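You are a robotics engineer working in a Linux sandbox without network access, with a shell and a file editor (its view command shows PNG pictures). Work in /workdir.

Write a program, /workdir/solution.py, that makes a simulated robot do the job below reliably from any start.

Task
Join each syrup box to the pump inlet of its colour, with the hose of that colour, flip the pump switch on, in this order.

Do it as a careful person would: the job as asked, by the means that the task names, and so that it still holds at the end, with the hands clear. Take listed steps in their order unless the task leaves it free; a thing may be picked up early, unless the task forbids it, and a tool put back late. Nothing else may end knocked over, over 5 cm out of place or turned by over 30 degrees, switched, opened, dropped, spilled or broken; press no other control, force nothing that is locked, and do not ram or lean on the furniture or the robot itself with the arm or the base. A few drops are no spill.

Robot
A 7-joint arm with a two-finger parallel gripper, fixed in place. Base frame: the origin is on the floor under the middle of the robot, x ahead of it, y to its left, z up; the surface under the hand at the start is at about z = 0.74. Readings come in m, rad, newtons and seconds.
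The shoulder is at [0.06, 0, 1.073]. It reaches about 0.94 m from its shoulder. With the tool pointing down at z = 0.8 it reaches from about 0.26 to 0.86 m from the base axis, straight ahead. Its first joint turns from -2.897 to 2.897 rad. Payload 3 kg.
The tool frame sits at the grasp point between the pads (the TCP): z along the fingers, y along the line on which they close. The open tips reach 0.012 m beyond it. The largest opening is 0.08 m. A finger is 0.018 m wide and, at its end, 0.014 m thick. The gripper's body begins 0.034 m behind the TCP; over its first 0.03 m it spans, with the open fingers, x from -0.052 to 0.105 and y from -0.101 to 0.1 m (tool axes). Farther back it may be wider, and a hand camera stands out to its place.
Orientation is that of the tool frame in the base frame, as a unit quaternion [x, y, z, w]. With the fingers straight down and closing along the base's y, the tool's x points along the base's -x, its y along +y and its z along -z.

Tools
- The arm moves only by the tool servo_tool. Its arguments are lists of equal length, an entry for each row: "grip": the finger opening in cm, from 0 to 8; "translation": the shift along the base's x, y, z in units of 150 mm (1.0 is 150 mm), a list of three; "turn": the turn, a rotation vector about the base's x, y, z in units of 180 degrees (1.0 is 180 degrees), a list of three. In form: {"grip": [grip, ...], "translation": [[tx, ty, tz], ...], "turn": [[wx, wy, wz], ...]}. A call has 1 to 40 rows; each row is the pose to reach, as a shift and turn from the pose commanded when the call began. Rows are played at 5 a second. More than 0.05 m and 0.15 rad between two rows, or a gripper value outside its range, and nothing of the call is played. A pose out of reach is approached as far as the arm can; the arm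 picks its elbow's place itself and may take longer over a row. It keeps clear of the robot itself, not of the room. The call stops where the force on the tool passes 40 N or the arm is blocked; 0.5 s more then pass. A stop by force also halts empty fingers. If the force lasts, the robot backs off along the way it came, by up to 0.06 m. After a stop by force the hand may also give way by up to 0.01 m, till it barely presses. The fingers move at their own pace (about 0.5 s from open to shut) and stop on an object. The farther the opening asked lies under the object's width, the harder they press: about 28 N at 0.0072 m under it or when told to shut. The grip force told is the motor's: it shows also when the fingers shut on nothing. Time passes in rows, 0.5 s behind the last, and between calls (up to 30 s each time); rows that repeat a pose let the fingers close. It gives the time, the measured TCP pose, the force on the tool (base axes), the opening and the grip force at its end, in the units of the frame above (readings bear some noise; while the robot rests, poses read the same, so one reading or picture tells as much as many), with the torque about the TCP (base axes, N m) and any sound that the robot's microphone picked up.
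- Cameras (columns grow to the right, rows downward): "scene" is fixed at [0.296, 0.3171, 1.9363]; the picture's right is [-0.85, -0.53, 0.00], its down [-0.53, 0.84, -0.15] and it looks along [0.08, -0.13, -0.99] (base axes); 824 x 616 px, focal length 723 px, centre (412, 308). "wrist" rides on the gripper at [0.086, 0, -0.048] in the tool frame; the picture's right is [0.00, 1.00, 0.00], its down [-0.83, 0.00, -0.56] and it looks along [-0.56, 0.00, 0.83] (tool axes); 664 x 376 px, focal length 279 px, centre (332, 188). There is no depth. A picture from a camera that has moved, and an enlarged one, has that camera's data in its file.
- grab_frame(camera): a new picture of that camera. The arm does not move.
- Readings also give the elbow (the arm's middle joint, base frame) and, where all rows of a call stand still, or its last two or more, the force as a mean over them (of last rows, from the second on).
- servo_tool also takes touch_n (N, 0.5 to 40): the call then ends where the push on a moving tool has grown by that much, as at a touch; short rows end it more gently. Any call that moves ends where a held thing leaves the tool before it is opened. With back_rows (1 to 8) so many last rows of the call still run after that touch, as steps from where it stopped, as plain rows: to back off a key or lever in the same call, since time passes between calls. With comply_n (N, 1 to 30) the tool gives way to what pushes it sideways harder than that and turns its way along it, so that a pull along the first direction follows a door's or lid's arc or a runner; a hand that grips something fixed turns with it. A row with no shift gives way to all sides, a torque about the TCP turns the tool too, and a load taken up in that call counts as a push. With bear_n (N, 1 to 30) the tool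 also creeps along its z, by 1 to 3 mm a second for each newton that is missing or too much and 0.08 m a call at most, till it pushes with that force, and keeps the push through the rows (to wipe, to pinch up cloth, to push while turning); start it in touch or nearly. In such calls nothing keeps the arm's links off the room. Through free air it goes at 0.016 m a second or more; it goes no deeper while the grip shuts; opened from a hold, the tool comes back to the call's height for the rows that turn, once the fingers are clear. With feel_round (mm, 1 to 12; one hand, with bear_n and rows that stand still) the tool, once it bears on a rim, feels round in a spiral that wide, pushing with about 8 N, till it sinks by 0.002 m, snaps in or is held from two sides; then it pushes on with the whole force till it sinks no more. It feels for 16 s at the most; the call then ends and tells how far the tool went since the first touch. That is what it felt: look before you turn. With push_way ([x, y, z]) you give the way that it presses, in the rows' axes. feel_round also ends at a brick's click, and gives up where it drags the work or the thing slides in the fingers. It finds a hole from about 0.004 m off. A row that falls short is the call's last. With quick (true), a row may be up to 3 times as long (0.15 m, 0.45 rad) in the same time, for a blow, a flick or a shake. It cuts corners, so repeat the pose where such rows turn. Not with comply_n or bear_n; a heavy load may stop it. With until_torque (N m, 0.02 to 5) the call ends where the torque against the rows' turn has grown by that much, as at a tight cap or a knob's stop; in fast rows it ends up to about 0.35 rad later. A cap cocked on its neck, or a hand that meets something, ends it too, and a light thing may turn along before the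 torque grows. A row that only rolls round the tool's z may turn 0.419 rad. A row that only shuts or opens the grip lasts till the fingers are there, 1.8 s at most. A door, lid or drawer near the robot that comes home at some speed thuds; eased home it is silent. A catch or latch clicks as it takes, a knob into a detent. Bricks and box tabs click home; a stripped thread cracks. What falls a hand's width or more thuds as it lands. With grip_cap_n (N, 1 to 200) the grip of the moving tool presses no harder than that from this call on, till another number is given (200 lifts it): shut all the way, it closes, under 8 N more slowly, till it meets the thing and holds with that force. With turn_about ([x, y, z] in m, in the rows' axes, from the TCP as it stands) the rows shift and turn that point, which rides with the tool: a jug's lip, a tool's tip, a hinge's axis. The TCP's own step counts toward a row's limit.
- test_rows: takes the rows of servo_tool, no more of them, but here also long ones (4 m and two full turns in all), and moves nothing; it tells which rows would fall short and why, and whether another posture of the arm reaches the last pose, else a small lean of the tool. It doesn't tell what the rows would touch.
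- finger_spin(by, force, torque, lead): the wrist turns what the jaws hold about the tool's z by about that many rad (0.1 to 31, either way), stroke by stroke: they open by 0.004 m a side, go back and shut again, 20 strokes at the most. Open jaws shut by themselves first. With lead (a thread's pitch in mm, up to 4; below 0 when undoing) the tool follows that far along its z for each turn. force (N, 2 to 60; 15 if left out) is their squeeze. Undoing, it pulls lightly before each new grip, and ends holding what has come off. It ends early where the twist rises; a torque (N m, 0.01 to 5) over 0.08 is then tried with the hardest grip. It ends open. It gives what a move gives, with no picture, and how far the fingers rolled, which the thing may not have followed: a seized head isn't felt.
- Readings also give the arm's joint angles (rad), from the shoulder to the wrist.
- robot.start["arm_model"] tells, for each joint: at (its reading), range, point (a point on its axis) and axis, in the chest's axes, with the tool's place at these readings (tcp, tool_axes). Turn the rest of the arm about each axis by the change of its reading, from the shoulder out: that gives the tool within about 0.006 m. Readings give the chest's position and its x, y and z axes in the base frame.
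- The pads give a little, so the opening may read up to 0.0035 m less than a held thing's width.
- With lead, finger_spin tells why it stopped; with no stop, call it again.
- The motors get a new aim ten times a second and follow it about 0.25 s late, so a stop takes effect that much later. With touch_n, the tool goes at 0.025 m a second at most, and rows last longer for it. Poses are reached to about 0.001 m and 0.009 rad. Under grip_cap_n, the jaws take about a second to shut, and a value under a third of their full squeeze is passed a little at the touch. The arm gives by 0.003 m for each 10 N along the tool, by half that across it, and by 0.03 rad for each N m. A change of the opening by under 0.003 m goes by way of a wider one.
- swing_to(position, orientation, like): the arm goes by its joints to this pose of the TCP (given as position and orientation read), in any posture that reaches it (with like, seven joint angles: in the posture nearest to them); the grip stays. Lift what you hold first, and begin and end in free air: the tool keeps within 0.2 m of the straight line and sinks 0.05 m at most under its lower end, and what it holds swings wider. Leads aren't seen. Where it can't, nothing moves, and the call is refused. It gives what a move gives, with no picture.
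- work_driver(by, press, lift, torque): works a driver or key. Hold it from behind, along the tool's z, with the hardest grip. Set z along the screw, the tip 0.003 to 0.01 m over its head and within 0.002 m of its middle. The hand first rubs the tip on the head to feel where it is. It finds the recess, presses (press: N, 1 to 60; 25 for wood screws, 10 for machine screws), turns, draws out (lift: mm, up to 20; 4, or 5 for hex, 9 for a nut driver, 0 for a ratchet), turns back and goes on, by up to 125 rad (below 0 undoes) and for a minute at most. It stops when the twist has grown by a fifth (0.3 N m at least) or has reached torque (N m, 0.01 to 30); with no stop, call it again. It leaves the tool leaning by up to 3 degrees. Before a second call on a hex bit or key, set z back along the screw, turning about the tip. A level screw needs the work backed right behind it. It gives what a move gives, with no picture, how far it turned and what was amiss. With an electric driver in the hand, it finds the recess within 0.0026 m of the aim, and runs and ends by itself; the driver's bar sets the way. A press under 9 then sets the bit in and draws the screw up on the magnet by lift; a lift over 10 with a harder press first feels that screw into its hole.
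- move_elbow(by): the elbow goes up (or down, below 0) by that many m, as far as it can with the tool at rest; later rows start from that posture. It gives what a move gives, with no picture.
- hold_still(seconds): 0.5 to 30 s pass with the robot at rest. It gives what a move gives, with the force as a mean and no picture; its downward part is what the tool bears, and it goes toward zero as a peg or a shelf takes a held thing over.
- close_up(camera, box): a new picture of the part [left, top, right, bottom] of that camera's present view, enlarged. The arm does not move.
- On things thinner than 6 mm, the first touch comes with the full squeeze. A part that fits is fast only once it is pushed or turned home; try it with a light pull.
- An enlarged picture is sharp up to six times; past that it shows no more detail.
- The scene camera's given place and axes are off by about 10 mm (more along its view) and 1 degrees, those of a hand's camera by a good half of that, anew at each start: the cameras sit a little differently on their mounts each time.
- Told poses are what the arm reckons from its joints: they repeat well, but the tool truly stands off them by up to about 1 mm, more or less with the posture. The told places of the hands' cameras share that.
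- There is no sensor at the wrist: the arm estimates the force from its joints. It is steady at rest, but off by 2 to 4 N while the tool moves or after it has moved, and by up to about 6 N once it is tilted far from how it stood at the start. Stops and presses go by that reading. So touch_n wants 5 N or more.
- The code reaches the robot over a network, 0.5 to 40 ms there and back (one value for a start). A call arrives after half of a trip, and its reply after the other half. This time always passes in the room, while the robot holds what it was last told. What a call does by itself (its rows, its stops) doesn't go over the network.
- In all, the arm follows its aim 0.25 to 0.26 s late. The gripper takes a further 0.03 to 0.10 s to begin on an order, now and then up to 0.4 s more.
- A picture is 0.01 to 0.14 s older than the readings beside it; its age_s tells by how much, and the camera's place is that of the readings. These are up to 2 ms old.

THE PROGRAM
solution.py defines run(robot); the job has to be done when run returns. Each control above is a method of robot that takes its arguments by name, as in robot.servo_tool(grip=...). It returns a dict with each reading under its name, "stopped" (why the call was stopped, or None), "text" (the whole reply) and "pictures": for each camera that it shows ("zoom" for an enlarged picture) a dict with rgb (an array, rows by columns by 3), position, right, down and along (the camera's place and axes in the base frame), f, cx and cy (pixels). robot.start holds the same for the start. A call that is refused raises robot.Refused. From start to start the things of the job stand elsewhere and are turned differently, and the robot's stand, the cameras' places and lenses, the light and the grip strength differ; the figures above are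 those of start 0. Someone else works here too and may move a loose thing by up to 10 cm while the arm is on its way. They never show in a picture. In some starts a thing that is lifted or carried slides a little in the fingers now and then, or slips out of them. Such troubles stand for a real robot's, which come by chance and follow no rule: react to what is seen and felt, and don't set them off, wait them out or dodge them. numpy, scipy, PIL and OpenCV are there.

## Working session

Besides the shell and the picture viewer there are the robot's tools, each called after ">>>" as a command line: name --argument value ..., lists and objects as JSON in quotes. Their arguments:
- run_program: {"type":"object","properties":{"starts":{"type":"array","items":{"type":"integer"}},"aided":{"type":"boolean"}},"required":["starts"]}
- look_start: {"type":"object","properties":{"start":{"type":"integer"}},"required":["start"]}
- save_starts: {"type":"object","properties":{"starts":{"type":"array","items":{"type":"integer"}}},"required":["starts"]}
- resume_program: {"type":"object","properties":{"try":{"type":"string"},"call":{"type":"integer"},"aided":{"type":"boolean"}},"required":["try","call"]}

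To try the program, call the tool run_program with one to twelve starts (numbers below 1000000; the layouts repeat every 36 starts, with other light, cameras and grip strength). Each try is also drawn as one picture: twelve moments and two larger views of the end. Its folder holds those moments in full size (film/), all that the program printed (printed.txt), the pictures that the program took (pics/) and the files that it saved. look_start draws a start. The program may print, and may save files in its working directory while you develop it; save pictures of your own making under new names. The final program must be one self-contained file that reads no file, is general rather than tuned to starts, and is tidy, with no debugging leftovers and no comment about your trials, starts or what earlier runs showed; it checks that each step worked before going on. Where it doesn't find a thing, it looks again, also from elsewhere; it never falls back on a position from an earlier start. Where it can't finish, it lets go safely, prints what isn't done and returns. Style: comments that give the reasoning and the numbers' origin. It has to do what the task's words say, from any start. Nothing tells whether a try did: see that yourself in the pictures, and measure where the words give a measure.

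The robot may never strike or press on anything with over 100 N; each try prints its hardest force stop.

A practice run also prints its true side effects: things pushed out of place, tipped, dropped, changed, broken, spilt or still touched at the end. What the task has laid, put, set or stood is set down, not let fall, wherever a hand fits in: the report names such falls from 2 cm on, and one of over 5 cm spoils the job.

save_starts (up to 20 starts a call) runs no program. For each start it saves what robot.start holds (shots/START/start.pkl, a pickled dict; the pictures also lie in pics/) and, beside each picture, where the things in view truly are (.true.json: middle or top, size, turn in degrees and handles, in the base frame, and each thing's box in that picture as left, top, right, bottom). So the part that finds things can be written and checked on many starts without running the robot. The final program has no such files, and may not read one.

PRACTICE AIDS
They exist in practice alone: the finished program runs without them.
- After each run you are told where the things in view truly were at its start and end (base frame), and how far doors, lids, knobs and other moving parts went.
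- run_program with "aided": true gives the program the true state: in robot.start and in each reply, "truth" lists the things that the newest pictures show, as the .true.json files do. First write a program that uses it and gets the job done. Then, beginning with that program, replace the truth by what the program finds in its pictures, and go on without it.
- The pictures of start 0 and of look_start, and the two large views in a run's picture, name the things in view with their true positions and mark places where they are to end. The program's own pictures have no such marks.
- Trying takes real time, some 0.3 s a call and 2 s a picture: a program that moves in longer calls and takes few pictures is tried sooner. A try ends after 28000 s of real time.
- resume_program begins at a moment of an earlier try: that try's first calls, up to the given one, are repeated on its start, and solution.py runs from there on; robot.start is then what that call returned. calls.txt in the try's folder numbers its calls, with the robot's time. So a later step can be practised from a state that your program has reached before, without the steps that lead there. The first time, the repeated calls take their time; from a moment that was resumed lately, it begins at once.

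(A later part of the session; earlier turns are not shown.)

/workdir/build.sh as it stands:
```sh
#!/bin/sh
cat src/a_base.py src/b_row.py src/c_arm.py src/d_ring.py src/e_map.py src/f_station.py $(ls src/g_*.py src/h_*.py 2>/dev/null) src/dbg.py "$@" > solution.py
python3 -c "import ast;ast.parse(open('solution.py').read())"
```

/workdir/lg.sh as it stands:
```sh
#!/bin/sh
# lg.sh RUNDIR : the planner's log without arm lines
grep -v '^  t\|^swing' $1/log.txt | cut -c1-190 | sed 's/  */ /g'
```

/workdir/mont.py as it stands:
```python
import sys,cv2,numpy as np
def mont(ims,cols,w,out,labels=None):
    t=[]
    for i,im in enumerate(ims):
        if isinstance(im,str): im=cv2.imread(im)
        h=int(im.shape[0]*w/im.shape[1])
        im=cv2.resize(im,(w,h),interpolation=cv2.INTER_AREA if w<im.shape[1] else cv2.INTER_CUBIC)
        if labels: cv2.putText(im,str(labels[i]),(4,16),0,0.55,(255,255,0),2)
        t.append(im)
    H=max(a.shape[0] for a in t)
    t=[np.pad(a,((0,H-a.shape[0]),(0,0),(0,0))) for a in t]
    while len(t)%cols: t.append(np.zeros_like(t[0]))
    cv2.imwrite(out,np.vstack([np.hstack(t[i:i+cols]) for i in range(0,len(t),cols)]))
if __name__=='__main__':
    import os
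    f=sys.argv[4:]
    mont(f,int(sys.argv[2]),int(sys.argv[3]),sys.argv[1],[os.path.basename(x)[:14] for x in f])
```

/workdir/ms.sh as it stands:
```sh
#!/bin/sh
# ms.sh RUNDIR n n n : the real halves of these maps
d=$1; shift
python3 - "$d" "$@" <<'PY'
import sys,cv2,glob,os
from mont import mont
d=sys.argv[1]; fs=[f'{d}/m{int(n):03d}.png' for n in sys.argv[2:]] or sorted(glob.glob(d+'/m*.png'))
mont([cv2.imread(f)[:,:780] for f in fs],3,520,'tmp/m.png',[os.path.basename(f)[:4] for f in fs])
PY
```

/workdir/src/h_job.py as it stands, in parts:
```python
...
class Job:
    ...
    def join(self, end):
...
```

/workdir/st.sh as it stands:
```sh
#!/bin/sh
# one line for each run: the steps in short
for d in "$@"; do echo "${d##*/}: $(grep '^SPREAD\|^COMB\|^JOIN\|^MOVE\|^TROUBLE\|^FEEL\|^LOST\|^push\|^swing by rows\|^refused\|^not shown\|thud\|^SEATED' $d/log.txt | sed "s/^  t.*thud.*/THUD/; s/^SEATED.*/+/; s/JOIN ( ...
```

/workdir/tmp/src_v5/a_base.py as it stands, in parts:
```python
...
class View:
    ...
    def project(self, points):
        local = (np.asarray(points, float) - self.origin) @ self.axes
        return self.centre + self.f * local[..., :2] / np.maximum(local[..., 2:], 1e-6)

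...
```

>>> run_program --starts '[75,102,51,54,141,47]'

```text
start 75: the program ran to its end; ended at 100 s after 78 calls; force stops 3, the hardest at 40 N; side effects: none; picture: runs/026_start75/film.png
truly, at the start (base frame, m): brown hose middle [0.335, 0.542, 0.744]; brown hose plug middle [0.339, 0.722, 0.748], turned -1.0 degrees; brown hose plug middle [0.329, 0.364, 0.748], turned 175.0 degrees; orange hose middle [0.441, 0.097, 0.746]; orange hose plug middle [0.457, 0.274, 0.748], turned -6.0 degrees; orange hose plug middle [0.442, -0.08, 0.748], turned 180.0 degrees; red hose middle [0.423, 0.51, 0.744]; red hose plug middle [0.416, 0.689, 0.748], turned 9.0 degrees; red hose plug middle [0.406, 0.331, 0.748], turned 169.0 degrees; green hose middle [0.344, 0.054, 0.744]; green hose plug middle [0.354, 0.232, 0.748], turned -2.0 degrees; green hose plug middle [0.341, -0.124, 0.748], turned 178.0 degrees; blue hose middle [0.481, 0.512, 0.744]; blue hose plug middle [0.474, 0.69, 0.748], turned 3.0 degrees; blue hose plug middle [0.495, 0.335, 0.748], turned -177.0 degrees; yellow hose middle [0.411, 0.055, 0.746]
truly, at the end (base frame, m): brown hose middle [0.335, 0.542, 0.744]; brown hose plug middle [0.339, 0.722, 0.748], turned -1.0 degrees; brown hose plug middle [0.329, 0.364, 0.748], turned 175.0 degrees; orange hose middle [0.441, 0.097, 0.746]; orange hose plug middle [0.457, 0.274, 0.748], turned -6.0 degrees; orange hose plug middle [0.442, -0.08, 0.748], turned 180.0 degrees; red hose middle [0.423, 0.51, 0.744]; red hose plug middle [0.416, 0.689, 0.748], turned 9.0 degrees; red hose plug middle [0.406, 0.331, 0.748], turned 169.0 degrees; green hose middle [0.344, 0.054, 0.744]; green hose plug middle [0.354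, 0.232, 0.748], turned -2.0 degrees; green hose plug middle [0.341, -0.124, 0.748], turned 178.0 degrees; blue hose middle [0.481, 0.512, 0.744]; blue hose plug middle [0.474, 0.69, 0.748], turned 3.0 degrees; blue hose plug middle [0.495, 0.335, 0.748], turned -177.0 degrees; yellow hose middle [0.411, 0.055, 0.746]
Stopped: the arm found no way
0 False []

start 102: the program ran to its end; ended at 767 s after 612 calls; force stops 0; side effects: none; picture: runs/026_start102/film.png
truly, at the start (base frame, m): brown hose middle [0.524, 0.016, 0.745]; brown hose plug middle [0.671, 0.124, 0.748], turned -40.0 degrees; brown hose plug middle [0.44, -0.147, 0.748], turned 140.0 degrees; orange hose middle [0.29, -0.43, 0.744]; orange hose plug middle [0.406, -0.294, 0.748], turned -39.0 degrees; orange hose plug middle [0.18, -0.569, 0.748], turned 141.0 degrees; red hose middle [0.412, -0.104, 0.744]; red hose plug middle [0.539, 0.02, 0.748], turned -45.0 degrees; red hose plug middle [0.289, -0.234, 0.748], turned 135.0 degrees; green hose middle [0.201, -0.356, 0.744]; green hose plug middle [0.344, -0.25, 0.748], turned -52.0 degrees; green hose plug middle [0.062, -0.468, 0.748], turned 128.0 degrees; blue hose middle [0.61, -0.143, 0.744]; blue hose plug middle [0.732, -0.013, 0.748], turned -42.0 degrees; blue hose plug middle [0.494, -0.278, 0.748], turned 138.0 degrees; yellow hose middle [0.212, -0.475, 0.746]
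truly, at the end (base frame, m): brown hose middle [0.508, -0.168, 0.779]; brown hose plug middle [0.653, -0.142, 0.785], turned -133.0 degrees; brown hose plug middle [0.483, -0.312, 0.785], turned -137.0 degrees; orange hose middle [0.313, -0.371, 0.765]; orange hose plug middle [0.454, -0.342, 0.785], turned -133.0 degrees; orange hose plug middle [0.284, -0.512, 0.785], turned -136.0 degrees; red hose middle [0.58, -0.127, 0.775]; red hose plug middle [0.716, -0.065, 0.785], turned -131.0 degrees; red hose plug middle [0.54, -0.256, 0.785], turned -136.0 degrees; green hose middle [0.271, -0.429, 0.768]; green hose plug middle [0.398, -0.397, 0.785], turned -136.0 degrees; green hose plug middle [0.22, -0.575, 0.785], turned -139.0 degrees; blue hose middle [0.512, -0.161, 0.78]; blue hose plug middle [0.591, -0.205, 0.785], turned -137.0 degrees; blue hose plug middle [0.51, -0.283, 0.785], turned -136.0 degrees; yellow hose middle [0.299, -0.37, 0.784]
12 True ['snap', 'snap', 'snap', 'snap', 'snap', 'snap', 'snap', 'snap', 'snap', 'snap', 'snap', 'snap', 'click']

start 51: the program ran to its end; ended at 1037 s after 793 calls; force stops 0; side effects: none; picture: runs/026_start51/film.png
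truly, at the start (base frame, m): brown hose middle [0.391, 0.517, 0.746]; brown hose plug middle [0.407, 0.696, 0.748], turned -2.0 degrees; brown hose plug middle [0.365, 0.34, 0.749], turned 168.0 degrees; orange hose middle [0.46, -0.073, 0.744]; orange hose plug middle [0.465, 0.106, 0.748], turned 10.0 degrees; orange hose plug middle [0.527, -0.244, 0.748], turned -170.0 degrees; red hose middle [0.432, 0.437, 0.748]; red hose plug middle [0.403, 0.612, 0.748], turned -169.0 degrees; red hose plug middle [0.442, 0.259, 0.749], turned 3.0 degrees; green hose middle [0.32, -0.026, 0.744]; green hose plug middle [0.316, 0.152, 0.748], turned 2.0 degrees; green hose plug middle [0.331, -0.203, 0.748], turned -178.0 degrees; blue hose middle [0.399, 0.387, 0.744]; blue hose plug middle [0.443, 0.56, 0.748], turned -13.0 degrees; blue hose plug middle [0.361, 0.214, 0.748], turned 167.0 degrees; yellow hose middle [0.457, 0.008, 0.754]
truly, at the end (base frame, m): brown hose middle [0.429, 0.34, 0.779]; brown hose plug middle [0.512, 0.461, 0.785], turned -88.0 degrees; brown hose plug middle [0.512, 0.221, 0.785], turned -92.0 degrees; orange hose middle [0.426, 0.06, 0.78]; orange hose plug middle [0.512, 0.179, 0.785], turned -88.0 degrees; orange hose plug middle [0.512, -0.061, 0.785], turned -92.0 degrees; red hose middle [0.428, 0.416, 0.774]; red hose plug middle [0.492, 0.556, 0.785], turned 91.0 degrees; red hose plug middle [0.512, 0.3, 0.785], turned 89.0 degrees; green hose middle [0.43, -0.028, 0.774]; green hose plug middle [0.513, 0.099, 0.785], turned -88.0 degrees; green hose plug middle [0.5, -0.158, 0.785], turned -90.0 degrees; blue hose middle [0.42, 0.326, 0.785]; blue hose plug middle [0.512, 0.373, 0.785], turned -93.0 degrees; blue hose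 plug middle [0.513, 0.26, 0.785], turned -91.0 degrees; yellow hose middle [0.407, 0.085, 0.779]
12 True ['snap', 'snap', 'snap', 'snap', 'snap', 'snap', 'thud', 'snap', 'snap', 'snap', 'snap', 'snap', 'snap', 'click']

start 54: the program ran to its end; ended at 1014 s after 779 calls; force stops 0; side effects: none; picture: runs/026_start54/film.png
truly, at the start (base frame, m): brown hose middle [0.351, 0.495, 0.746]; brown hose plug middle [0.356, 0.675, 0.748], turned 2.0 degrees; brown hose plug middle [0.331, 0.317, 0.748], turned 168.0 degrees; orange hose middle [0.48, -0.032, 0.744]; orange hose plug middle [0.469, 0.145, 0.748], turned 5.0 degrees; orange hose plug middle [0.499, -0.209, 0.748], turned -175.0 degrees; red hose middle [0.385, 0.441, 0.745]; red hose plug middle [0.397, 0.617, 0.749], turned -2.0 degrees; red hose plug middle [0.381, 0.264, 0.748], turned 177.0 degrees; green hose middle [0.34, 0.026, 0.744]; green hose plug middle [0.328, 0.204, 0.748], turned 5.0 degrees; green hose plug middle [0.36, -0.15, 0.748], turned -175.0 degrees; blue hose middle [0.432, 0.519, 0.746]; blue hose plug middle [0.45, 0.694, 0.748], turned -4.0 degrees; blue hose plug middle [0.434, 0.342, 0.748], turned -177.0 degrees; yellow hose middle [0.455, 0.045, 0.746]
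truly, at the end (base frame, m): brown hose middle [0.434, 0.39, 0.783]; brown hose plug middle [0.513, 0.511, 0.785], turned -88.0 degrees; brown hose plug middle [0.513, 0.271, 0.785], turned -91.0 degrees; orange hose middle [0.429, 0.108, 0.78]; orange hose plug middle [0.513, 0.23, 0.785], turned -89.0 degrees; orange hose plug middle [0.511, -0.012, 0.785], turned -91.0 degrees; red hose middle [0.434, 0.47, 0.782]; red hose plug middle [0.513, 0.601, 0.785], turned -87.0 degrees; red hose plug middle [0.512, 0.35, 0.785], turned -91.0 degrees; green hose middle [0.43, 0.021, 0.777]; green hose plug middle [0.513, 0.149, 0.785], turned -88.0 degrees; green hose plug middle [0.501, -0.111, 0.785], turned -92.0 degrees; blue hose middle [0.411, 0.385, 0.771]; blue hose plug middle [0.513, 0.421, 0.785], turned -91.0 degrees; blue hose plug middle [0.512, 0.31, 0.785], turned -91.0 degrees; yellow hose middle [0.409, 0.138, 0.766]
12 True ['snap', 'snap', 'snap', 'snap', 'snap', 'snap', 'snap', 'snap', 'snap', 'snap', 'snap', 'snap', 'click']

start 141: the program ran to its end; ended at 1260 s after 971 calls; force stops 2, the hardest at 40 N; side effects: none; picture: runs/026_start141/film.png
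truly, at the start (base frame, m): brown hose middle [0.333, 0.517, 0.744]; brown hose plug middle [0.337, 0.695, 0.748], turned 3.0 degrees; brown hose plug middle [0.33, 0.339, 0.748], turned 178.0 degrees; orange hose middle [0.455, 0.056, 0.744]; orange hose plug middle [0.468, 0.234, 0.748], turned -3.0 degrees; orange hose plug middle [0.448, -0.122, 0.748], turned 177.0 degrees; red hose middle [0.356, 0.535, 0.748]; red hose plug middle [0.353, 0.714, 0.748], turned 176.0 degrees; red hose plug middle [0.369, 0.355, 0.748], turned 6.0 degrees; green hose middle [0.369, -0.02, 0.744]; green hose plug middle [0.372, 0.158, 0.748], turned 0.0 degrees; green hose plug middle [0.372, -0.198, 0.748], turned 180.0 degrees; blue hose middle [0.426, 0.444, 0.744]; blue hose plug middle [0.43, 0.624, 0.748], turned -2.0 degrees; blue hose plug middle [0.43, 0.266, 0.748], turned -180.0 degrees; yellow hose middle [0.334, 0.044, 0.746]
truly, at the end (base frame, m): brown hose middle [0.43, 0.39, 0.778]; brown hose plug middle [0.513, 0.511, 0.785], turned -89.0 degrees; brown hose plug middle [0.512, 0.269, 0.785], turned -91.0 degrees; orange hose middle [0.433, 0.101, 0.776]; orange hose plug middle [0.512, 0.228, 0.785], turned -88.0 degrees; orange hose plug middle [0.511, -0.024, 0.785], turned -89.0 degrees; red hose middle [0.431, 0.472, 0.78]; red hose plug middle [0.493, 0.614, 0.785], turned 108.0 degrees; red hose plug middle [0.51, 0.349, 0.785], turned 88.0 degrees; green hose middle [0.436, 0.018, 0.773]; green hose plug middle [0.511, 0.148, 0.785], turned -88.0 degrees; green hose plug middle [0.512, -0.109, 0.785], turned -90.0 degrees; blue hose middle [0.41, 0.365, 0.766]; blue hose plug middle [0.512, 0.422, 0.784], turned -90.0 degrees; blue hose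 plug middle [0.51, 0.308, 0.785], turned -90.0 degrees; yellow hose middle [0.33, 0.079, 0.782]
Stopped: not all plugs could be joined
11 False ['snap', 'snap', 'snap', 'snap', 'snap', 'snap', 'thud', 'snap', 'snap', 'snap', 'snap', 'snap', 'snap', 'pop']

start 47: the program ran to its end; ended at 944 s after 736 calls; force stops 0; side effects: none; picture: runs/026_start47/film.png
truly, at the start (base frame, m): brown hose middle [0.003, 0.531, 0.744]; brown hose plug middle [-0.107, 0.671, 0.748], turned 39.0 degrees; brown hose plug middle [0.119, 0.396, 0.748], turned -141.0 degrees; orange hose middle [0.466, 0.28, 0.744]; orange hose plug middle [0.35, 0.416, 0.748], turned 42.0 degrees; orange hose plug middle [0.586, 0.149, 0.748], turned -139.0 degrees; red hose middle [0.082, 0.538, 0.744]; red hose plug middle [-0.042, 0.665, 0.748], turned 45.0 degrees; red hose plug middle [0.211, 0.415, 0.748], turned -135.0 degrees; green hose middle [0.377, 0.194, 0.744]; green hose plug middle [0.25, 0.318, 0.748], turned 47.0 degrees; green hose plug middle [0.51, 0.075, 0.748], turned -133.0 degrees; blue hose middle [0.137, 0.583, 0.744]; blue hose plug middle [0.009, 0.707, 0.748], turned 47.0 degrees; blue hose plug middle [0.269, 0.464, 0.748], turned -133.0 degrees; yellow hose middle [0.395, 0.264, 0.744]
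truly, at the end (base frame, m): brown hose middle [0.172, 0.517, 0.776]; brown hose plug middle [0.141, 0.654, 0.785], turned -45.0 degrees; brown hose plug middle [0.313, 0.483, 0.785], turned -47.0 degrees; orange hose middle [0.368, 0.31, 0.776]; orange hose plug middle [0.342, 0.454, 0.785], turned -43.0 degrees; orange hose plug middle [0.512, 0.283, 0.784], turned -46.0 degrees; red hose middle [0.108, 0.568, 0.772]; red hose plug middle [0.071, 0.715, 0.785], turned -43.0 degrees; red hose plug middle [0.256, 0.539, 0.785], turned -46.0 degrees; green hose middle [0.421, 0.257, 0.774]; green hose plug middle [0.398, 0.398, 0.785], turned -44.0 degrees; green hose plug middle [0.568, 0.218, 0.784], turned -61.0 degrees; blue hose middle [0.168, 0.48, 0.772]; blue hose plug middle [0.205, 0.59, 0.785], turned -45.0 degrees; blue hose plug middle [0.283, 0.51, 0.785], turned -46.0 degrees; yellow hose middle [0.338, 0.316, 0.764]
12 True ['snap', 'snap', 'snap', 'snap', 'snap', 'snap', 'snap', 'snap', 'snap', 'snap', 'thud', 'snap', 'snap', 'click']
```

```bash
cd /workdir; ./st.sh runs/026_*; grep -n 'push' -A9 runs/026_start75/log.txt | cut -c1-230 | head -70
```

```text
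026_start102: Jgre.i+ Jred.i+ mbro.i Jbro.i+ mblu.i Jblu.i+ mora.i mora.i Jora.i+ myel.i Jyel.i+ Jora.b+ mgre.b Jgre.b+ myel.b Jyel.b+ mbro.b Jbro.b+ mred.b Jred.b+ Jblu.b+ 
026_start141: push Jyel.i+ Jgre.i+ Jred.i+ Jbro.i+ mblu.i mblu.i mblu.i Jblu.i+ mora.i mora.i Jora.i+ myel.b THUD mgre.b Jgre.b+ myel.b myel.b Jyel.b [the plug lies too steeply] Jyel.b [the plug lies too steeply] mora.b spread spread spread [down on sth] Jyel.b [the plug lies too steeply] mora.b [the fingers did not close on the hose alone] Jblu.b+ mred.b Jred.b+ mbro.b Jbro.b+ mora.b Jora.b+ myel.b myel.b Jyel.b+ not shown ('yellow', 'inlet') LOST ('yellow', 'inlet') myel.i Jyel.i [the way to the port was blocked] not shown ('orange', 'box') Jyel.i [the way to the port was blocked] myel.i not shown ('yellow', 'box') 
026_start47: Jgre.i+ Jbro.i+ mred.i Jred.i+ mblu.i Jblu.i+ myel.i Jyel.i+ mora.i mora.i Jora.i+ Jyel.b+ mgre.b spread spread spread [down on sth] mgre.b spread spread Jgre.b+ mora.b Jora.b rows+ mbro.b Jbro.b+ mred.b [the hose was held back] mblu.b spread spread spread [down on sth] mred.b THUD Jred.b+ mblu.b Jblu.b+ 
026_start51: Jgre.i+ Jblu.i+ mred.i Jred.i+ mbro.i mbro.i mbro.i mbro.i Jbro.b+ myel.i Jyel.i+ mora.i Jora.i+ mora.b THUD mgre.b [the hose was held back] mora.b Jora.b rows+ mgre.b spread spread Jgre.b+ myel.b refused Jyel.b+ mred.b Jblu.b+ mred.b Jred.b+ mbro.i Jbro.i+ 
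026_start54: Jgre.i+ Jbro.i+ mred.i Jred.i+ mblu.i Jblu.i+ myel.i Jyel.i+ mora.i [the fingers did not close on the hose alone] mora.i mora.i Jora.i+ Jyel.b+ mgre.b spread spread spread [down on sth] mgre.b spread Jgre.b+ mora.b Jora.b+ mred.b mbro.b Jbro.b+ mred.b [the fingers did not close on the hose alone] mred.b [the hose was held back] mblu.b mred.b Jred.b+ Jblu.b FEEL+ 
026_start75: push rows [the arm found no way] push rows [the arm found no way] push rows [the arm found no way] 
24:push -1 -1.2791028370879418 0.018838237730704886
25-  t22.8 [0.4035, 0.0393, 0.9495] [-0.4, 10.0, 0.2] F [1.0, 1.9, 3.1] w 0.0 q [1.1, -0.9, -1.1, 2.9, -1.1, 0.9, 0.9]   
26-swing [ 1.1 -0.5 -1.5  2.7 -1.8  0.2  1.2] margin 0.33
27-  t24.6 [0.5023, -0.0641, 0.94] [-0.6, 35.0, -0.2] F [0.6, 0.3, 1.9] w 0.0 q [1.1, -0.6, -1.5, 2.7, -1.8, 0.3, 1.2]   
28-  t25.4 [0.4995, -0.0643, 0.9325] [-0.8, 35.0, -0.1] F [0.4, 0.8, 3.8] w 0.0 q [1.1, -0.6, -1.6, 2.7, -1.9, 0.3, 1.2]   
29-  t26.5 [0.4887, -0.0622, 0.9427] [-0.1, 40.0, 5.4] F [0.9, -1.5, 0.0] w 0.0 q [1.0, -0.7, -1.6, 2.7, -2.1, 0.3, 1.3]   
30-  t27.5 [0.4865, -0.062, 0.9369] [0.0, 40.0, 5.4] F [1.5, 0.2, 2.8] w 0.0 q [1.1, -0.8, -1.6, 2.7, -2.1, 0.3, 1.3]   
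31-swing by rows
32-test None
33-  t28.9 [0.4772, -0.0612, 0.8952] [-0.3, 38.3, 3.0] F [-2.8, -1.7, 4.4] w 0.0 q [1.2, -0.8, -1.7, 2.7, -2.2, 0.4, 1.4] stopped in row 4: the force on the tool passed its limit at 40 N (the readi  
--
61:push -1 -1.6597616479851327 0.01885235006370002
62-  t57.2 [0.4043, 0.0385, 0.9497] [-0.5, 9.9, 0.0] F [1.5, 0.7, 1.8] w 0.0 q [1.1, -0.9, -1.1, 2.9, -1.1, 0.9, 0.9]   
63-swing [ 1.1 -0.6 -1.5  2.7 -1.8  0.3  1.2] margin 0.33
64-  t59.0 [0.5024, -0.0652, 0.9402] [-0.4, 34.9, 0.1] F [0.0, 1.7, 0.7] w 0.0 q [1.1, -0.6, -1.5, 2.7, -1.8, 0.3, 1.2]   
65-  t59.8 [0.4995, -0.0646, 0.9322] [-0.6, 34.9, 0.1] F [0.5, -0.4, 2.9] w 0.0 q [1.1, -0.6, -1.6, 2.7, -1.9, 0.3, 1.2]   
66-  t61.0 [0.4886, -0.0627, 0.9421] [0.3, 39.9, 5.2] F [0.3, 0.6, 1.9] w 0.0 q [1.1, -0.7, -1.6, 2.7, -2.0, 0.3, 1.3]   
67-  t62.0 [0.4866, -0.0631, 0.9365] [0.3, 39.9, 5.2] F [1.3, -0.4, 3.4] w 0.0 q [1.1, -0.8, -1.6, 2.7, -2.1, 0.3, 1.3]   
68-swing by rows
69-test None
70-  t63.4 [0.4775, -0.0607, 0.8954] [0.1, 38.5, 3.0] F [0.3, 0.9, 2.0] w 0.0 q [1.2, -0.8, -1.7, 2.7, -2.2, 0.4, 1.4] stopped in row 4: the force on the tool passed its limit at 40 N (the readi  
--
98:push -1 -1.6086126666975864 0.01937245984573706
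99-  t91.3 [0.4052, 0.0394, 0.9497] [0.1, 10.0, -0.1] F [1.1, 0.5, 0.9] w 0.0 q [1.1, -0.9, -1.1, 2.9, -1.1, 0.9, 0.9]   
100-swing [ 1.1 -0.6 -1.5  2.7 -1.8  0.3  1.2] margin 0.34
101-  t93.1 [0.5019, -0.0666, 0.9403] [-0.3, 35.0, -0.1] F [-0.3, 1.1, 3.2] w 0.0 q [1.1, -0.6, -1.5, 2.7, -1.8, 0.3, 1.2]   
102-  t94.0 [0.4995, -0.0661, 0.9322] [-0.3, 35.0, -0.1] F [-0.1, 0.9, 2.8] w 0.0 q [1.1, -0.6, -1.6, 2.7, -1.9, 0.3, 1.2]   
103-  t95.0 [0.489, -0.0641, 0.9427] [0.5, 39.9, 5.0] F [-0.3, -0.4, 0.9] w 0.0 q [1.0, -0.7, -1.6, 2.7, -2.0, 0.3, 1.3]   
104-  t95.9 [0.487, -0.0648, 0.9374] [0.5, 39.9, 5.0] F [0.1, -0.1, 2.4] w 0.0 q [1.1, -0.8, -1.6, 2.7, -2.1, 0.3, 1.3]   
105-swing by rows
106-test None
107-  t97.3 [0.4781, -0.0625, 0.8956] [0.3, 38.3, 3.0] F [1.0, 0.4, 1.1] w 0.0 q [1.1, -0.8, -1.7, 2.7, -2.2, 0.4, 1.3] stopped in row 4: the force on the tool passed its limit at 40 N (the readi  
```

View /workdir/runs/026_start75/film.png

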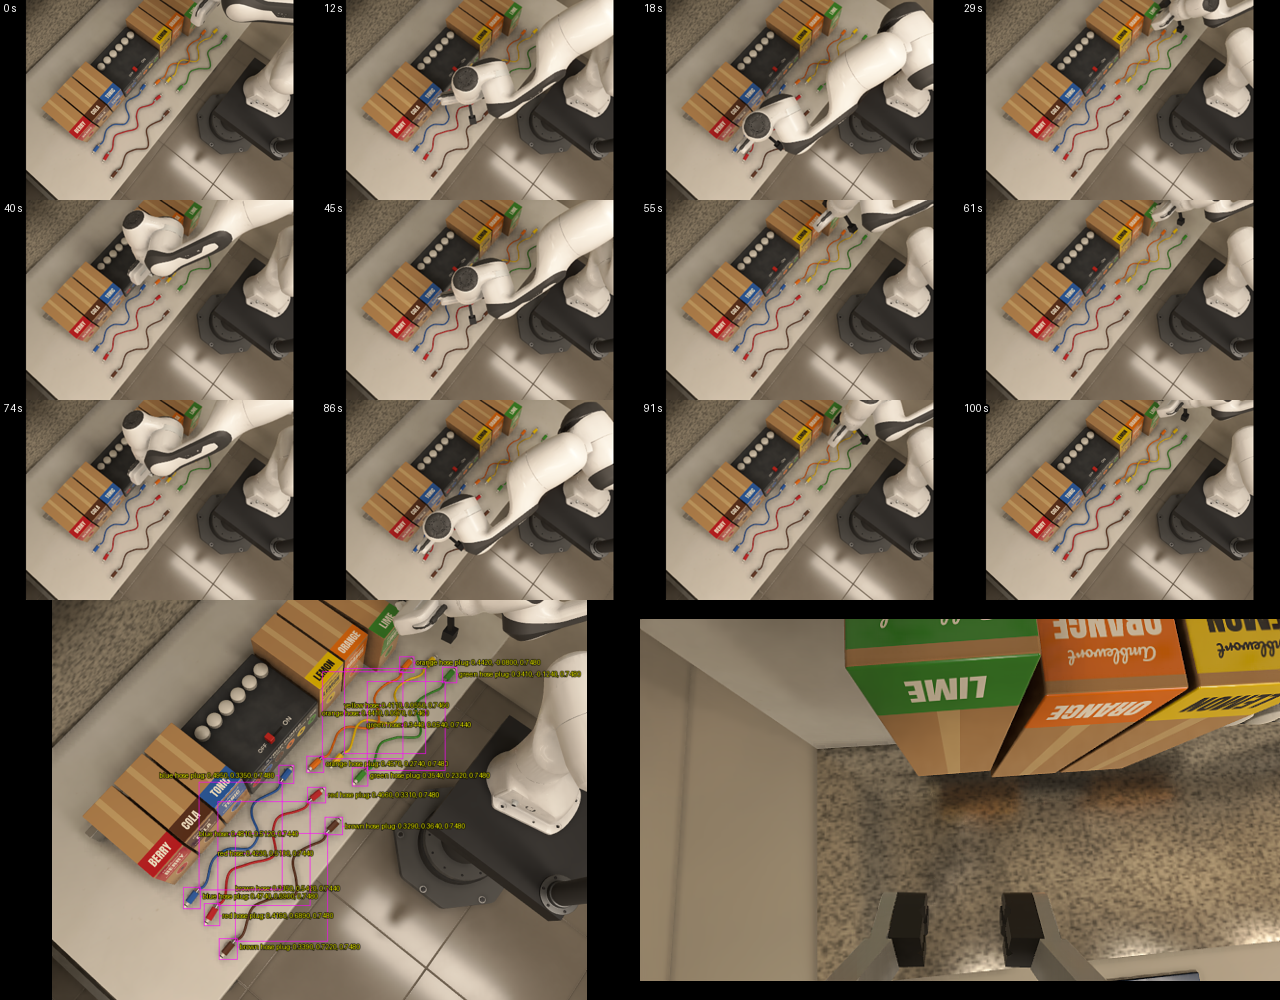

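```bash
cd /workdir; sed -n 20,32p runs/026_start75/calls.txt | cut -c1-400; ls runs/026_start75/film runs/026_start75/pics | head -40; grep '^box\|^cal' runs/026_start75/log.txt | head -8; python3 - <<'E'
import json
for t in json.load(open('shots/3/pics/000_scene.true.json')) if False else []: print(t)
E
ls shots/3 shots/3/pics; python3 -c "
import json,glob
d=json.load(open(sorted(glob.glob('shots/3/pics/*scene*.true.json'))[0]))
for t in (d if isinstance(d,list) else d.get('things',d)):
    if 'hose' not in str(t)[:60]: print(str(t)[:260])
"
```

```text
20 25.4 s swing_to
21 26.5 s swing_to
22 27.5 s swing_to
23 27.6 s test_rows
24 28.9 s servo_tool
25 29.8 s servo_tool
26 30.5 s servo_tool
27 34.5 s servo_tool
28 37.6 s swing_to
29 39.7 s swing_to
30 39.7 s close_up
31 41.5 s swing_to
32 41.6 s close_up
runs/026_start75/film:
00_0s.png
01_12s.png
02_18s.png
03_29s.png
04_40s.png
05_45s.png
06_55s.png
07_61s.png
08_74s.png
09_86s.png
10_91s.png
11_100s.png

runs/026_start75/pics:
000_scene.json
000_scene.png
000_wrist.json
000_wrist.png
004_wrist.json
004_wrist.png
005_zoom.json
005_zoom.png
007_zoom.json
007_zoom.png
010_zoom.json
010_zoom.png
013_zoom.json
013_zoom.png
017_zoom.json
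017_zoom.png
020_zoom.json
020_zoom.png
037_zoom.json
037_zoom.png
039_zoom.json
039_zoom.png
042_zoom.json
042_zoom.png
045_zoom.json
cal 24 [0.2 1.3 0.8] [-0.1  -0.34  0.27] [ 0.52599998  0.29828858 -0.00923959] 0.110567122042474 [165. 151. 131.]
box blue 60 [-0.0025  0.1727] yaw 0.6 med 0.14
box red 60 [-0.0026  0.3522] yaw -0.7 med 0.12
box brown 60 [-0.0026  0.2625] yaw 0.0 med 0.17
box yellow 60 [ 0.0017 -0.1724] yaw -0.5 med 0.07
box orange 60 [ 0.0016 -0.2624] yaw -0.1 med 0.12
box green 60 [-0.0328 -0.3574] yaw 1.3 med 0.08
cal 24 [-1.6  0.9  0.7] [-0.1  -0.12  0.05] [ 0.52553297  0.29784935 -0.00393447] 0.15613608605928933 [165. 151. 131.]
shots/3:
pics
start.pkl

shots/3/pics:
000_scene.json
000_scene.png
000_scene.true.json
000_wrist.json
000_wrist.png
000_wrist.true.json
```

```bash
cd /workdir; ./lg.sh runs/026_start141 | grep '^MAP\|^JOIN\|^MOVE\|^TROUBLE\|^SEATED\|^LOST' | tr '\n' ' ' | sed "s/[(',)]//g; s/MAP /\n/g" | tail -34 | tr '\n' '|'
```

```text
m040 MOVE yellow box |m043 MOVE green box |m046 JOIN green box SEATED green box |m050 MOVE yellow box |m053 MOVE yellow box |m056 JOIN yellow box TROUBLE the plug lies too steeply |m058 JOIN yellow box TROUBLE the plug lies too steeply |m060 MOVE orange box TROUBLE the fingers came down on something |m064 JOIN yellow box TROUBLE the plug lies too steeply |m066 MOVE orange box TROUBLE the fingers did not close on the hose alone |m068 JOIN blue box SEATED blue box |m072 MOVE red box |m075 JOIN red box SEATED red box |m079 MOVE brown box |m082 JOIN brown box SEATED brown box |m086 |m087 |m088 MOVE orange box |m091 JOIN orange box SEATED orange box |m095 MOVE yellow box |m098 MOVE yellow box |m101 JOIN yellow box SEATED yellow box |m105 |m106 LOST yellow inlet |m107 MOVE yellow inlet |m110 JOIN yellow inlet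 TROUBLE the way to the port was blocked |m116 JOIN yellow inlet TROUBLE the way to the port was blocked |m122 MOVE yellow inlet |m125 |m126 |m127 |m128 |m129 |m130 
```

```bash
cd /workdir; ./ms.sh runs/026_start141 40 43 50 53 56 60 88 91 95 98 101 105 107 110 116 122 125 130
```

```text
(no output)
```

View /workdir/tmp/m.png

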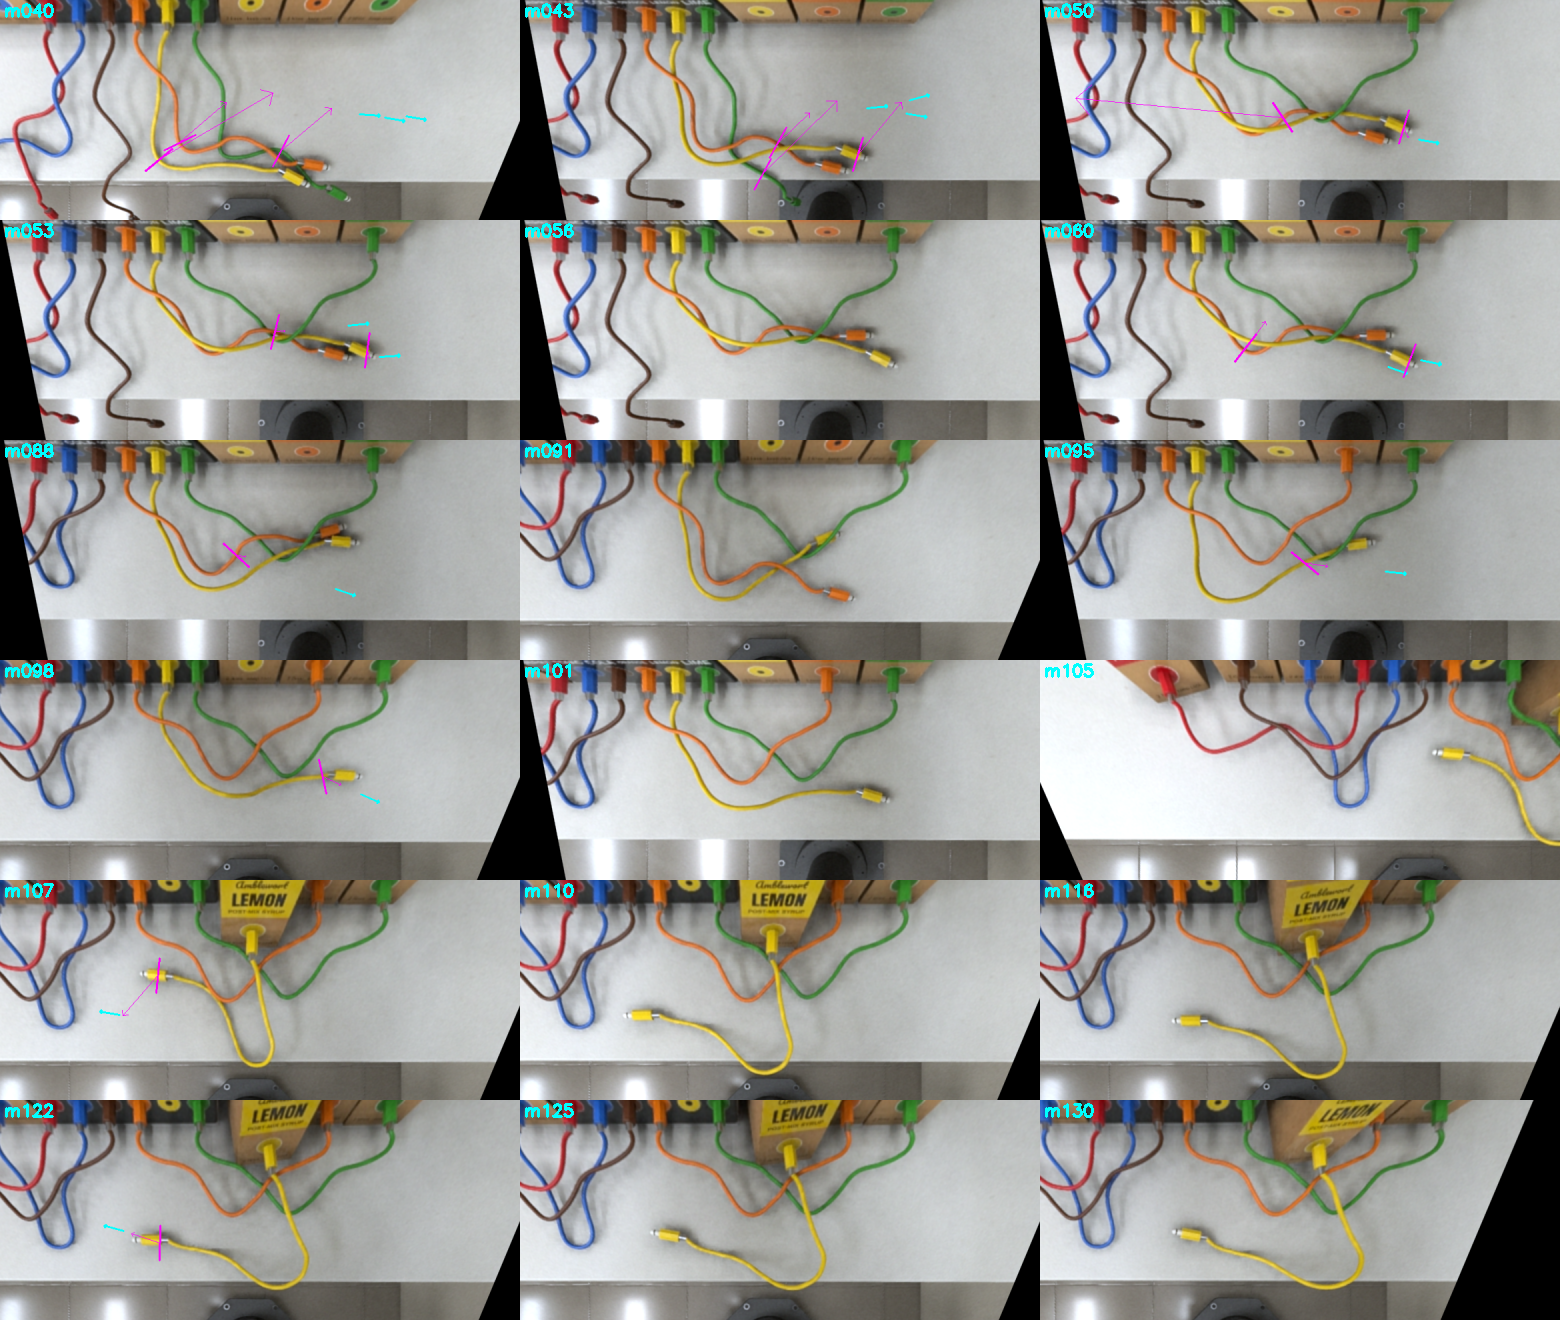

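```bash
cd /workdir; awk '/^MAP m101/,/^MAP m107/' runs/026_start141/log.txt | sed 's/ q \[[^]]*\]//' | cut -c1-170 | tail -52; ls runs/026_start141/ | grep '^[hbf]10[0-9]'
```

```text
MAP m101
pick? ('yellow', 'box') [-172. -328.  749.] yaw -103 facing -90  clear 0.011 beside 0.040 0 True
JOIN ('yellow', 'box')
swing [ 0.9 -1.  -1.2  2.9 -1.1  1.   0.7] margin 0.16
  t1034.8 [0.4068, -0.0113, 0.9498] [0.6, 10.0, -0.3] F [1.3, -1.0, 3.3] w 0.0256   
box yellow 60 [-0.0023 -0.173 ] yaw -0.8 med 0.11
box green 50 [-0.0021 -0.3528] yaw -0.1 med 0.08
box orange 50 [-0.0022 -0.2627] yaw -0.2 med 0.11
swing [-1.1 -1.3  1.4  2.9  0.9  1.1  1.1] margin 0.17
  t1039.2 [0.4224, 0.0636, 1.069] [-58.4, 8.7, -7.4] F [1.5, -1.5, 2.2] w 0.0256   
  t1041.0 [0.3668, -0.0695, 0.9401] [-102.4, 29.0, 0.2] F [1.5, -1.7, 0.9] w 0.0256   
  t1042.1 [0.3665, -0.0692, 0.8714] [-102.5, 29.0, 0.0] F [1.3, -1.5, 1.7] w 0.0256   
  t1043.3 [0.3576, -0.0671, 0.8003] [-102.5, 29.0, 0.0] F [1.6, -1.4, 1.0] w 0.0256   
fit yellow [ 0.3545 -0.0771  0.7482] [-107.     5.3] agree 27.5
  t1044.2 [0.3576, -0.0654, 0.776] [-107.3, 31.3, -0.1] F [1.0, -2.2, 1.1] w 0.0256   
  t1046.2 [0.3582, -0.0656, 0.7562] [-107.3, 31.1, -0.1] F [2.1, -1.7, 2.4] w 0.0256   
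  t1047.1 [0.3582, -0.0655, 0.7563] [-107.3, 31.1, -0.1] F [2.4, -1.7, 3.5] w 0.0146   
  t1048.7 [0.3577, -0.0654, 0.8351] [-107.2, 31.1, -0.3] F [2.5, -2.0, 1.6] w 0.0146   
  t1052.4 [0.4488, 0.0783, 0.8457] [-0.8, 29.4, -0.2] F [3.5, -0.7, 1.2] w 0.0146   
aim ('yellow', 'box') 60 [ 2.9  0.6 -0.5] 62
  t1054.7 [0.4813, 0.0777, 0.7929] [-0.5, 29.1, -0.2] F [1.6, -1.6, 1.4] w 0.0146   
  t1056.6 [0.4931, 0.0782, 0.7926] [-0.3, 29.0, -0.2] F [-4.1, 0.1, 1.2] w 0.0142   
  t1057.4 [0.4939, 0.0781, 0.7928] [-0.2, 29.0, -0.2] F [-7.0, 1.6, 0.5] w 0.0142   
  t1058.1 [0.4952, 0.0782, 0.7931] [-0.1, 28.8, -0.2] F [-10.7, 2.9, 0.3] w 0.0142   
  t1058.8 [0.4976, 0.078, 0.7928] [-0.2, 29.0, -0.2] F [-6.6, 2.2, 0.6] w 0.0142  snap 
  t1059.6 [0.4977, 0.078, 0.7928] [-0.2, 28.8, -0.2] F [1.2, 0.5, 0.8] w 0.0142   
  t1060.5 [0.4977, 0.0779, 0.7928] [-0.2, 28.8, -0.2] F [1.0, 0.0, 0.5] w 0.0232   
  t1061.7 [0.4903, 0.0786, 0.832] [-0.3, 29.2, -0.1] F [5.3, 0.6, -0.8] w 0.0232   
SEATED ('yellow', 'box')
  t1062.9 [0.4889, 0.0778, 0.9404] [-0.8, 30.0, -0.3] F [1.0, -1.0, 1.2] w 0.0263  pop 
swing [ 0.9 -0.1 -0.   2.2  0.2  1.1  0.8] margin 0.82
  t1065.5 [0.3648, 0.2568, 0.9994] [7.7, -20.2, 17.5] F [2.4, -1.3, 2.7] w 0.0263   
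  t1067.5 [0.3531, 0.3882, 1.0296] [0.4, -12.7, -0.1] F [1.4, -1.6, 2.0] w 0.0263   
swing [0.8 0.5 0.  1.4 0.3 1.5 0.8] margin 0.97
  t1069.7 [0.4419, 0.5293, 1.0298] [0.6, -25.2, 0.0] F [1.7, -1.0, 1.6] w 0.0263   
MAP m105
swing [ 0.3 -0.6 -0.   2.7  0.1  1.2  0.3] margin 0.35
  t1073.3 [0.3553, 0.1083, 1.0299] [0.2, -13.1, 0.1] F [3.0, -1.0, 1.0] w 0.0263   
swing [-0.1 -0.2 -0.   2.3 -0.   1.4 -0.1] margin 0.72
  t1074.9 [0.4474, -0.0309, 1.0298] [0.6, -25.0, -0.1] F [2.2, -1.4, 1.6] w 0.0263   
MAP m106
not shown ('yellow', 'inlet')
swing [0.4 0.1 0.  2.2 0.1 1.1 0.3] margin 0.88
  t1077.0 [0.525, 0.1909, 0.9596] [0.5, -15.2, -0.4] F [1.8, -1.4, 1.8] w 0.0263   
LOST ('yellow', 'inlet')
swing [ 0.3 -0.6 -0.   2.7  0.1  1.2  0.3] margin 0.35
  t1079.5 [0.3554, 0.1082, 1.0298] [0.5, -13.0, -0.1] F [1.7, -0.5, 1.9] w 0.0263   
swing [-0.1 -0.2 -0.   2.3 -0.   1.4 -0.1] margin 0.72
  t1081.1 [0.4473, -0.0312, 1.0297] [0.4, -25.0, 0.1] F [2.8, -1.3, 1.6] w 0.0263   
MAP m107
b100_released.jpg
b108_down.jpg
b109_released.jpg
f102.jpg
h103_held.png
h104_carried.png
```

```bash
cd /workdir; ls runs/026_start141/film; ls runs/026_start141 | grep -v '^[hbfmd][0-9]'; python3 - <<'E'
import cv2,glob
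from mont import mont
d='runs/026_start141/'
fs=sorted(glob.glob(d+'film/*.png'))
print(fs[-3:])
a=cv2.imread(fs[-1]); b=cv2.imread(d+'h104_carried.png'); 
import re
L=[l for l in open(d+'calls.txt') if 1050<float(l.split()[1])<1078]; print(''.join(L))
ps=sorted(glob.glob(d+'pics/*.png')); 
print(ps[-60:-30])
E
```

```text
00_0s.png
01_48s.png
02_81s.png
03_137s.png
04_196s.png
05_301s.png
06_421s.png
07_623s.png
08_734s.png
09_914s.png
10_1073s.png
11_1260s.png
calls.txt
film
film.png
log.txt
pics
printed.txt
solution.py
['runs/026_start141/film/09_914s.png', 'runs/026_start141/film/10_1073s.png', 'runs/026_start141/film/11_1260s.png']
805 1052.4 s swing_to
806 1052.4 s close_up
807 1052.5 s close_up
808 1054.7 s servo_tool
809 1056.6 s servo_tool
810 1057.4 s servo_tool
811 1058.1 s servo_tool
812 1058.8 s servo_tool
813 1059.6 s servo_tool
814 1060.5 s servo_tool
815 1061.7 s servo_tool
816 1062.9 s servo_tool
817 1065.5 s swing_to
818 1067.5 s swing_to
819 1067.6 s grab_frame
820 1069.7 s swing_to
821 1069.7 s grab_frame
822 1073.3 s swing_to
823 1073.4 s grab_frame
824 1074.9 s swing_to
825 1074.9 s grab_frame
826 1077.0 s swing_to
827 1077.0 s close_up

['runs/026_start141/pics/787_zoom.png', 'runs/026_start141/pics/801_wrist.png', 'runs/026_start141/pics/803_wrist.png', 'runs/026_start141/pics/813_wrist.png', 'runs/026_start141/pics/814_zoom.png', 'runs/026_start141/pics/819_wrist.png', 'runs/026_start141/pics/820_zoom.png', 'runs/026_start141/pics/824_wrist.png', 'runs/026_start141/pics/826_wrist.png', 'runs/026_start141/pics/836_wrist.png', 'runs/026_start141/pics/837_zoom.png', 'runs/026_start141/pics/842_wrist.png', 'runs/026_start141/pics/843_zoom.png', 'runs/026_start141/pics/847_wrist.png', 'runs/026_start141/pics/849_wrist.png', 'runs/026_start141/pics/851_zoom.png',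 'runs/026_start141/pics/855_zoom.png', 'runs/026_start141/pics/857_zoom.png', 'runs/026_start141/pics/861_zoom.png', 'runs/026_start141/pics/864_zoom.png', 'runs/026_start141/pics/865_zoom.png', 'runs/026_start141/pics/877_wrist.png', 'runs/026_start141/pics/879_wrist.png', 'runs/026_start141/pics/882_wrist.png', 'runs/026_start141/pics/884_wrist.png', 'runs/026_start141/pics/886_zoom.png', 'runs/026_start141/pics/888_wrist.png', 'runs/026_start141/pics/890_wrist.png', 'runs/026_start141/pics/899_wrist.png', 'runs/026_start141/pics/900_zoom.png']
```

View /workdir/runs/026_start141/film.png

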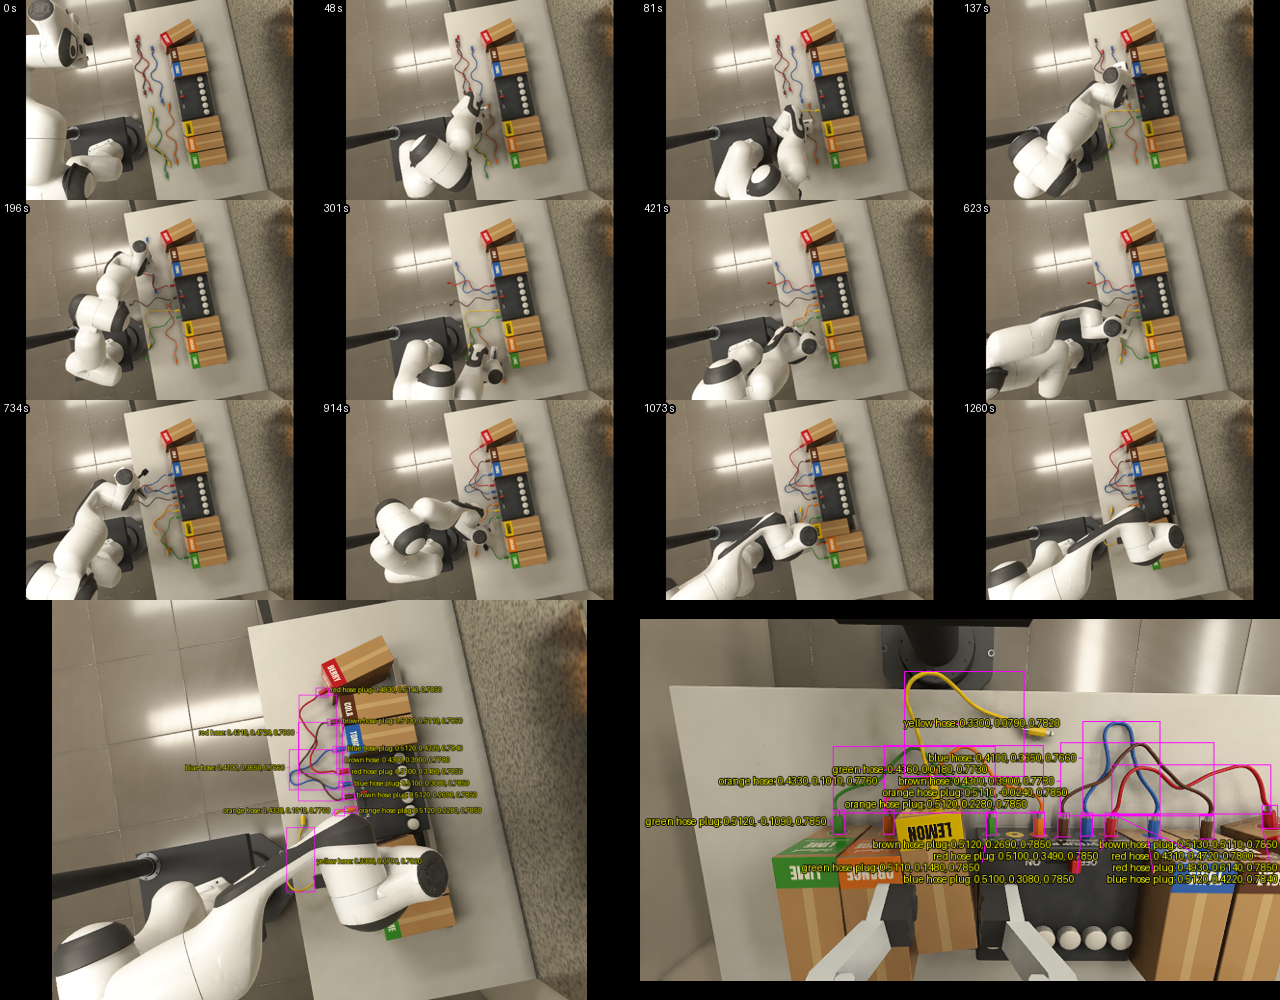

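```bash
cd /workdir; cat > e_look.py <<'E'
def run(robot):
    r=robot.hold_still(seconds=0.5)
    sc=View(robot.grab_frame(camera='scene')['pictures']['scene'])
    def shot(n):
        c=sc.project([0.42,0.1,0.8]); x,y=int(c[0]-90),int(c[1]-68)
        Q=robot.close_up(camera='scene',box=[x,y,x+180,y+135])['pictures']['zoom']['rgb']
        P=robot.grab_frame(camera='wrist')['pictures']['wrist']['rgb']
        cv2.imwrite('s%d.jpg'%n,np.hstack([P,cv2.resize(Q,(503,376))])[...,::-1])
    shot(0)
    for k in range(1,7):
        r=robot.servo_tool(grip=[2.3]*2,translation=[[-0.02*(k<3),0,0.07],[-0.027*(k<3),0,0.133]],turn=[[0,0,0]]*2)
        print(r['position'],r['wrist_force'],r['ft_torque'],r.get('heard'))
        shot(k)
E
./build.sh e_look.py
```

```text
(no output)
```

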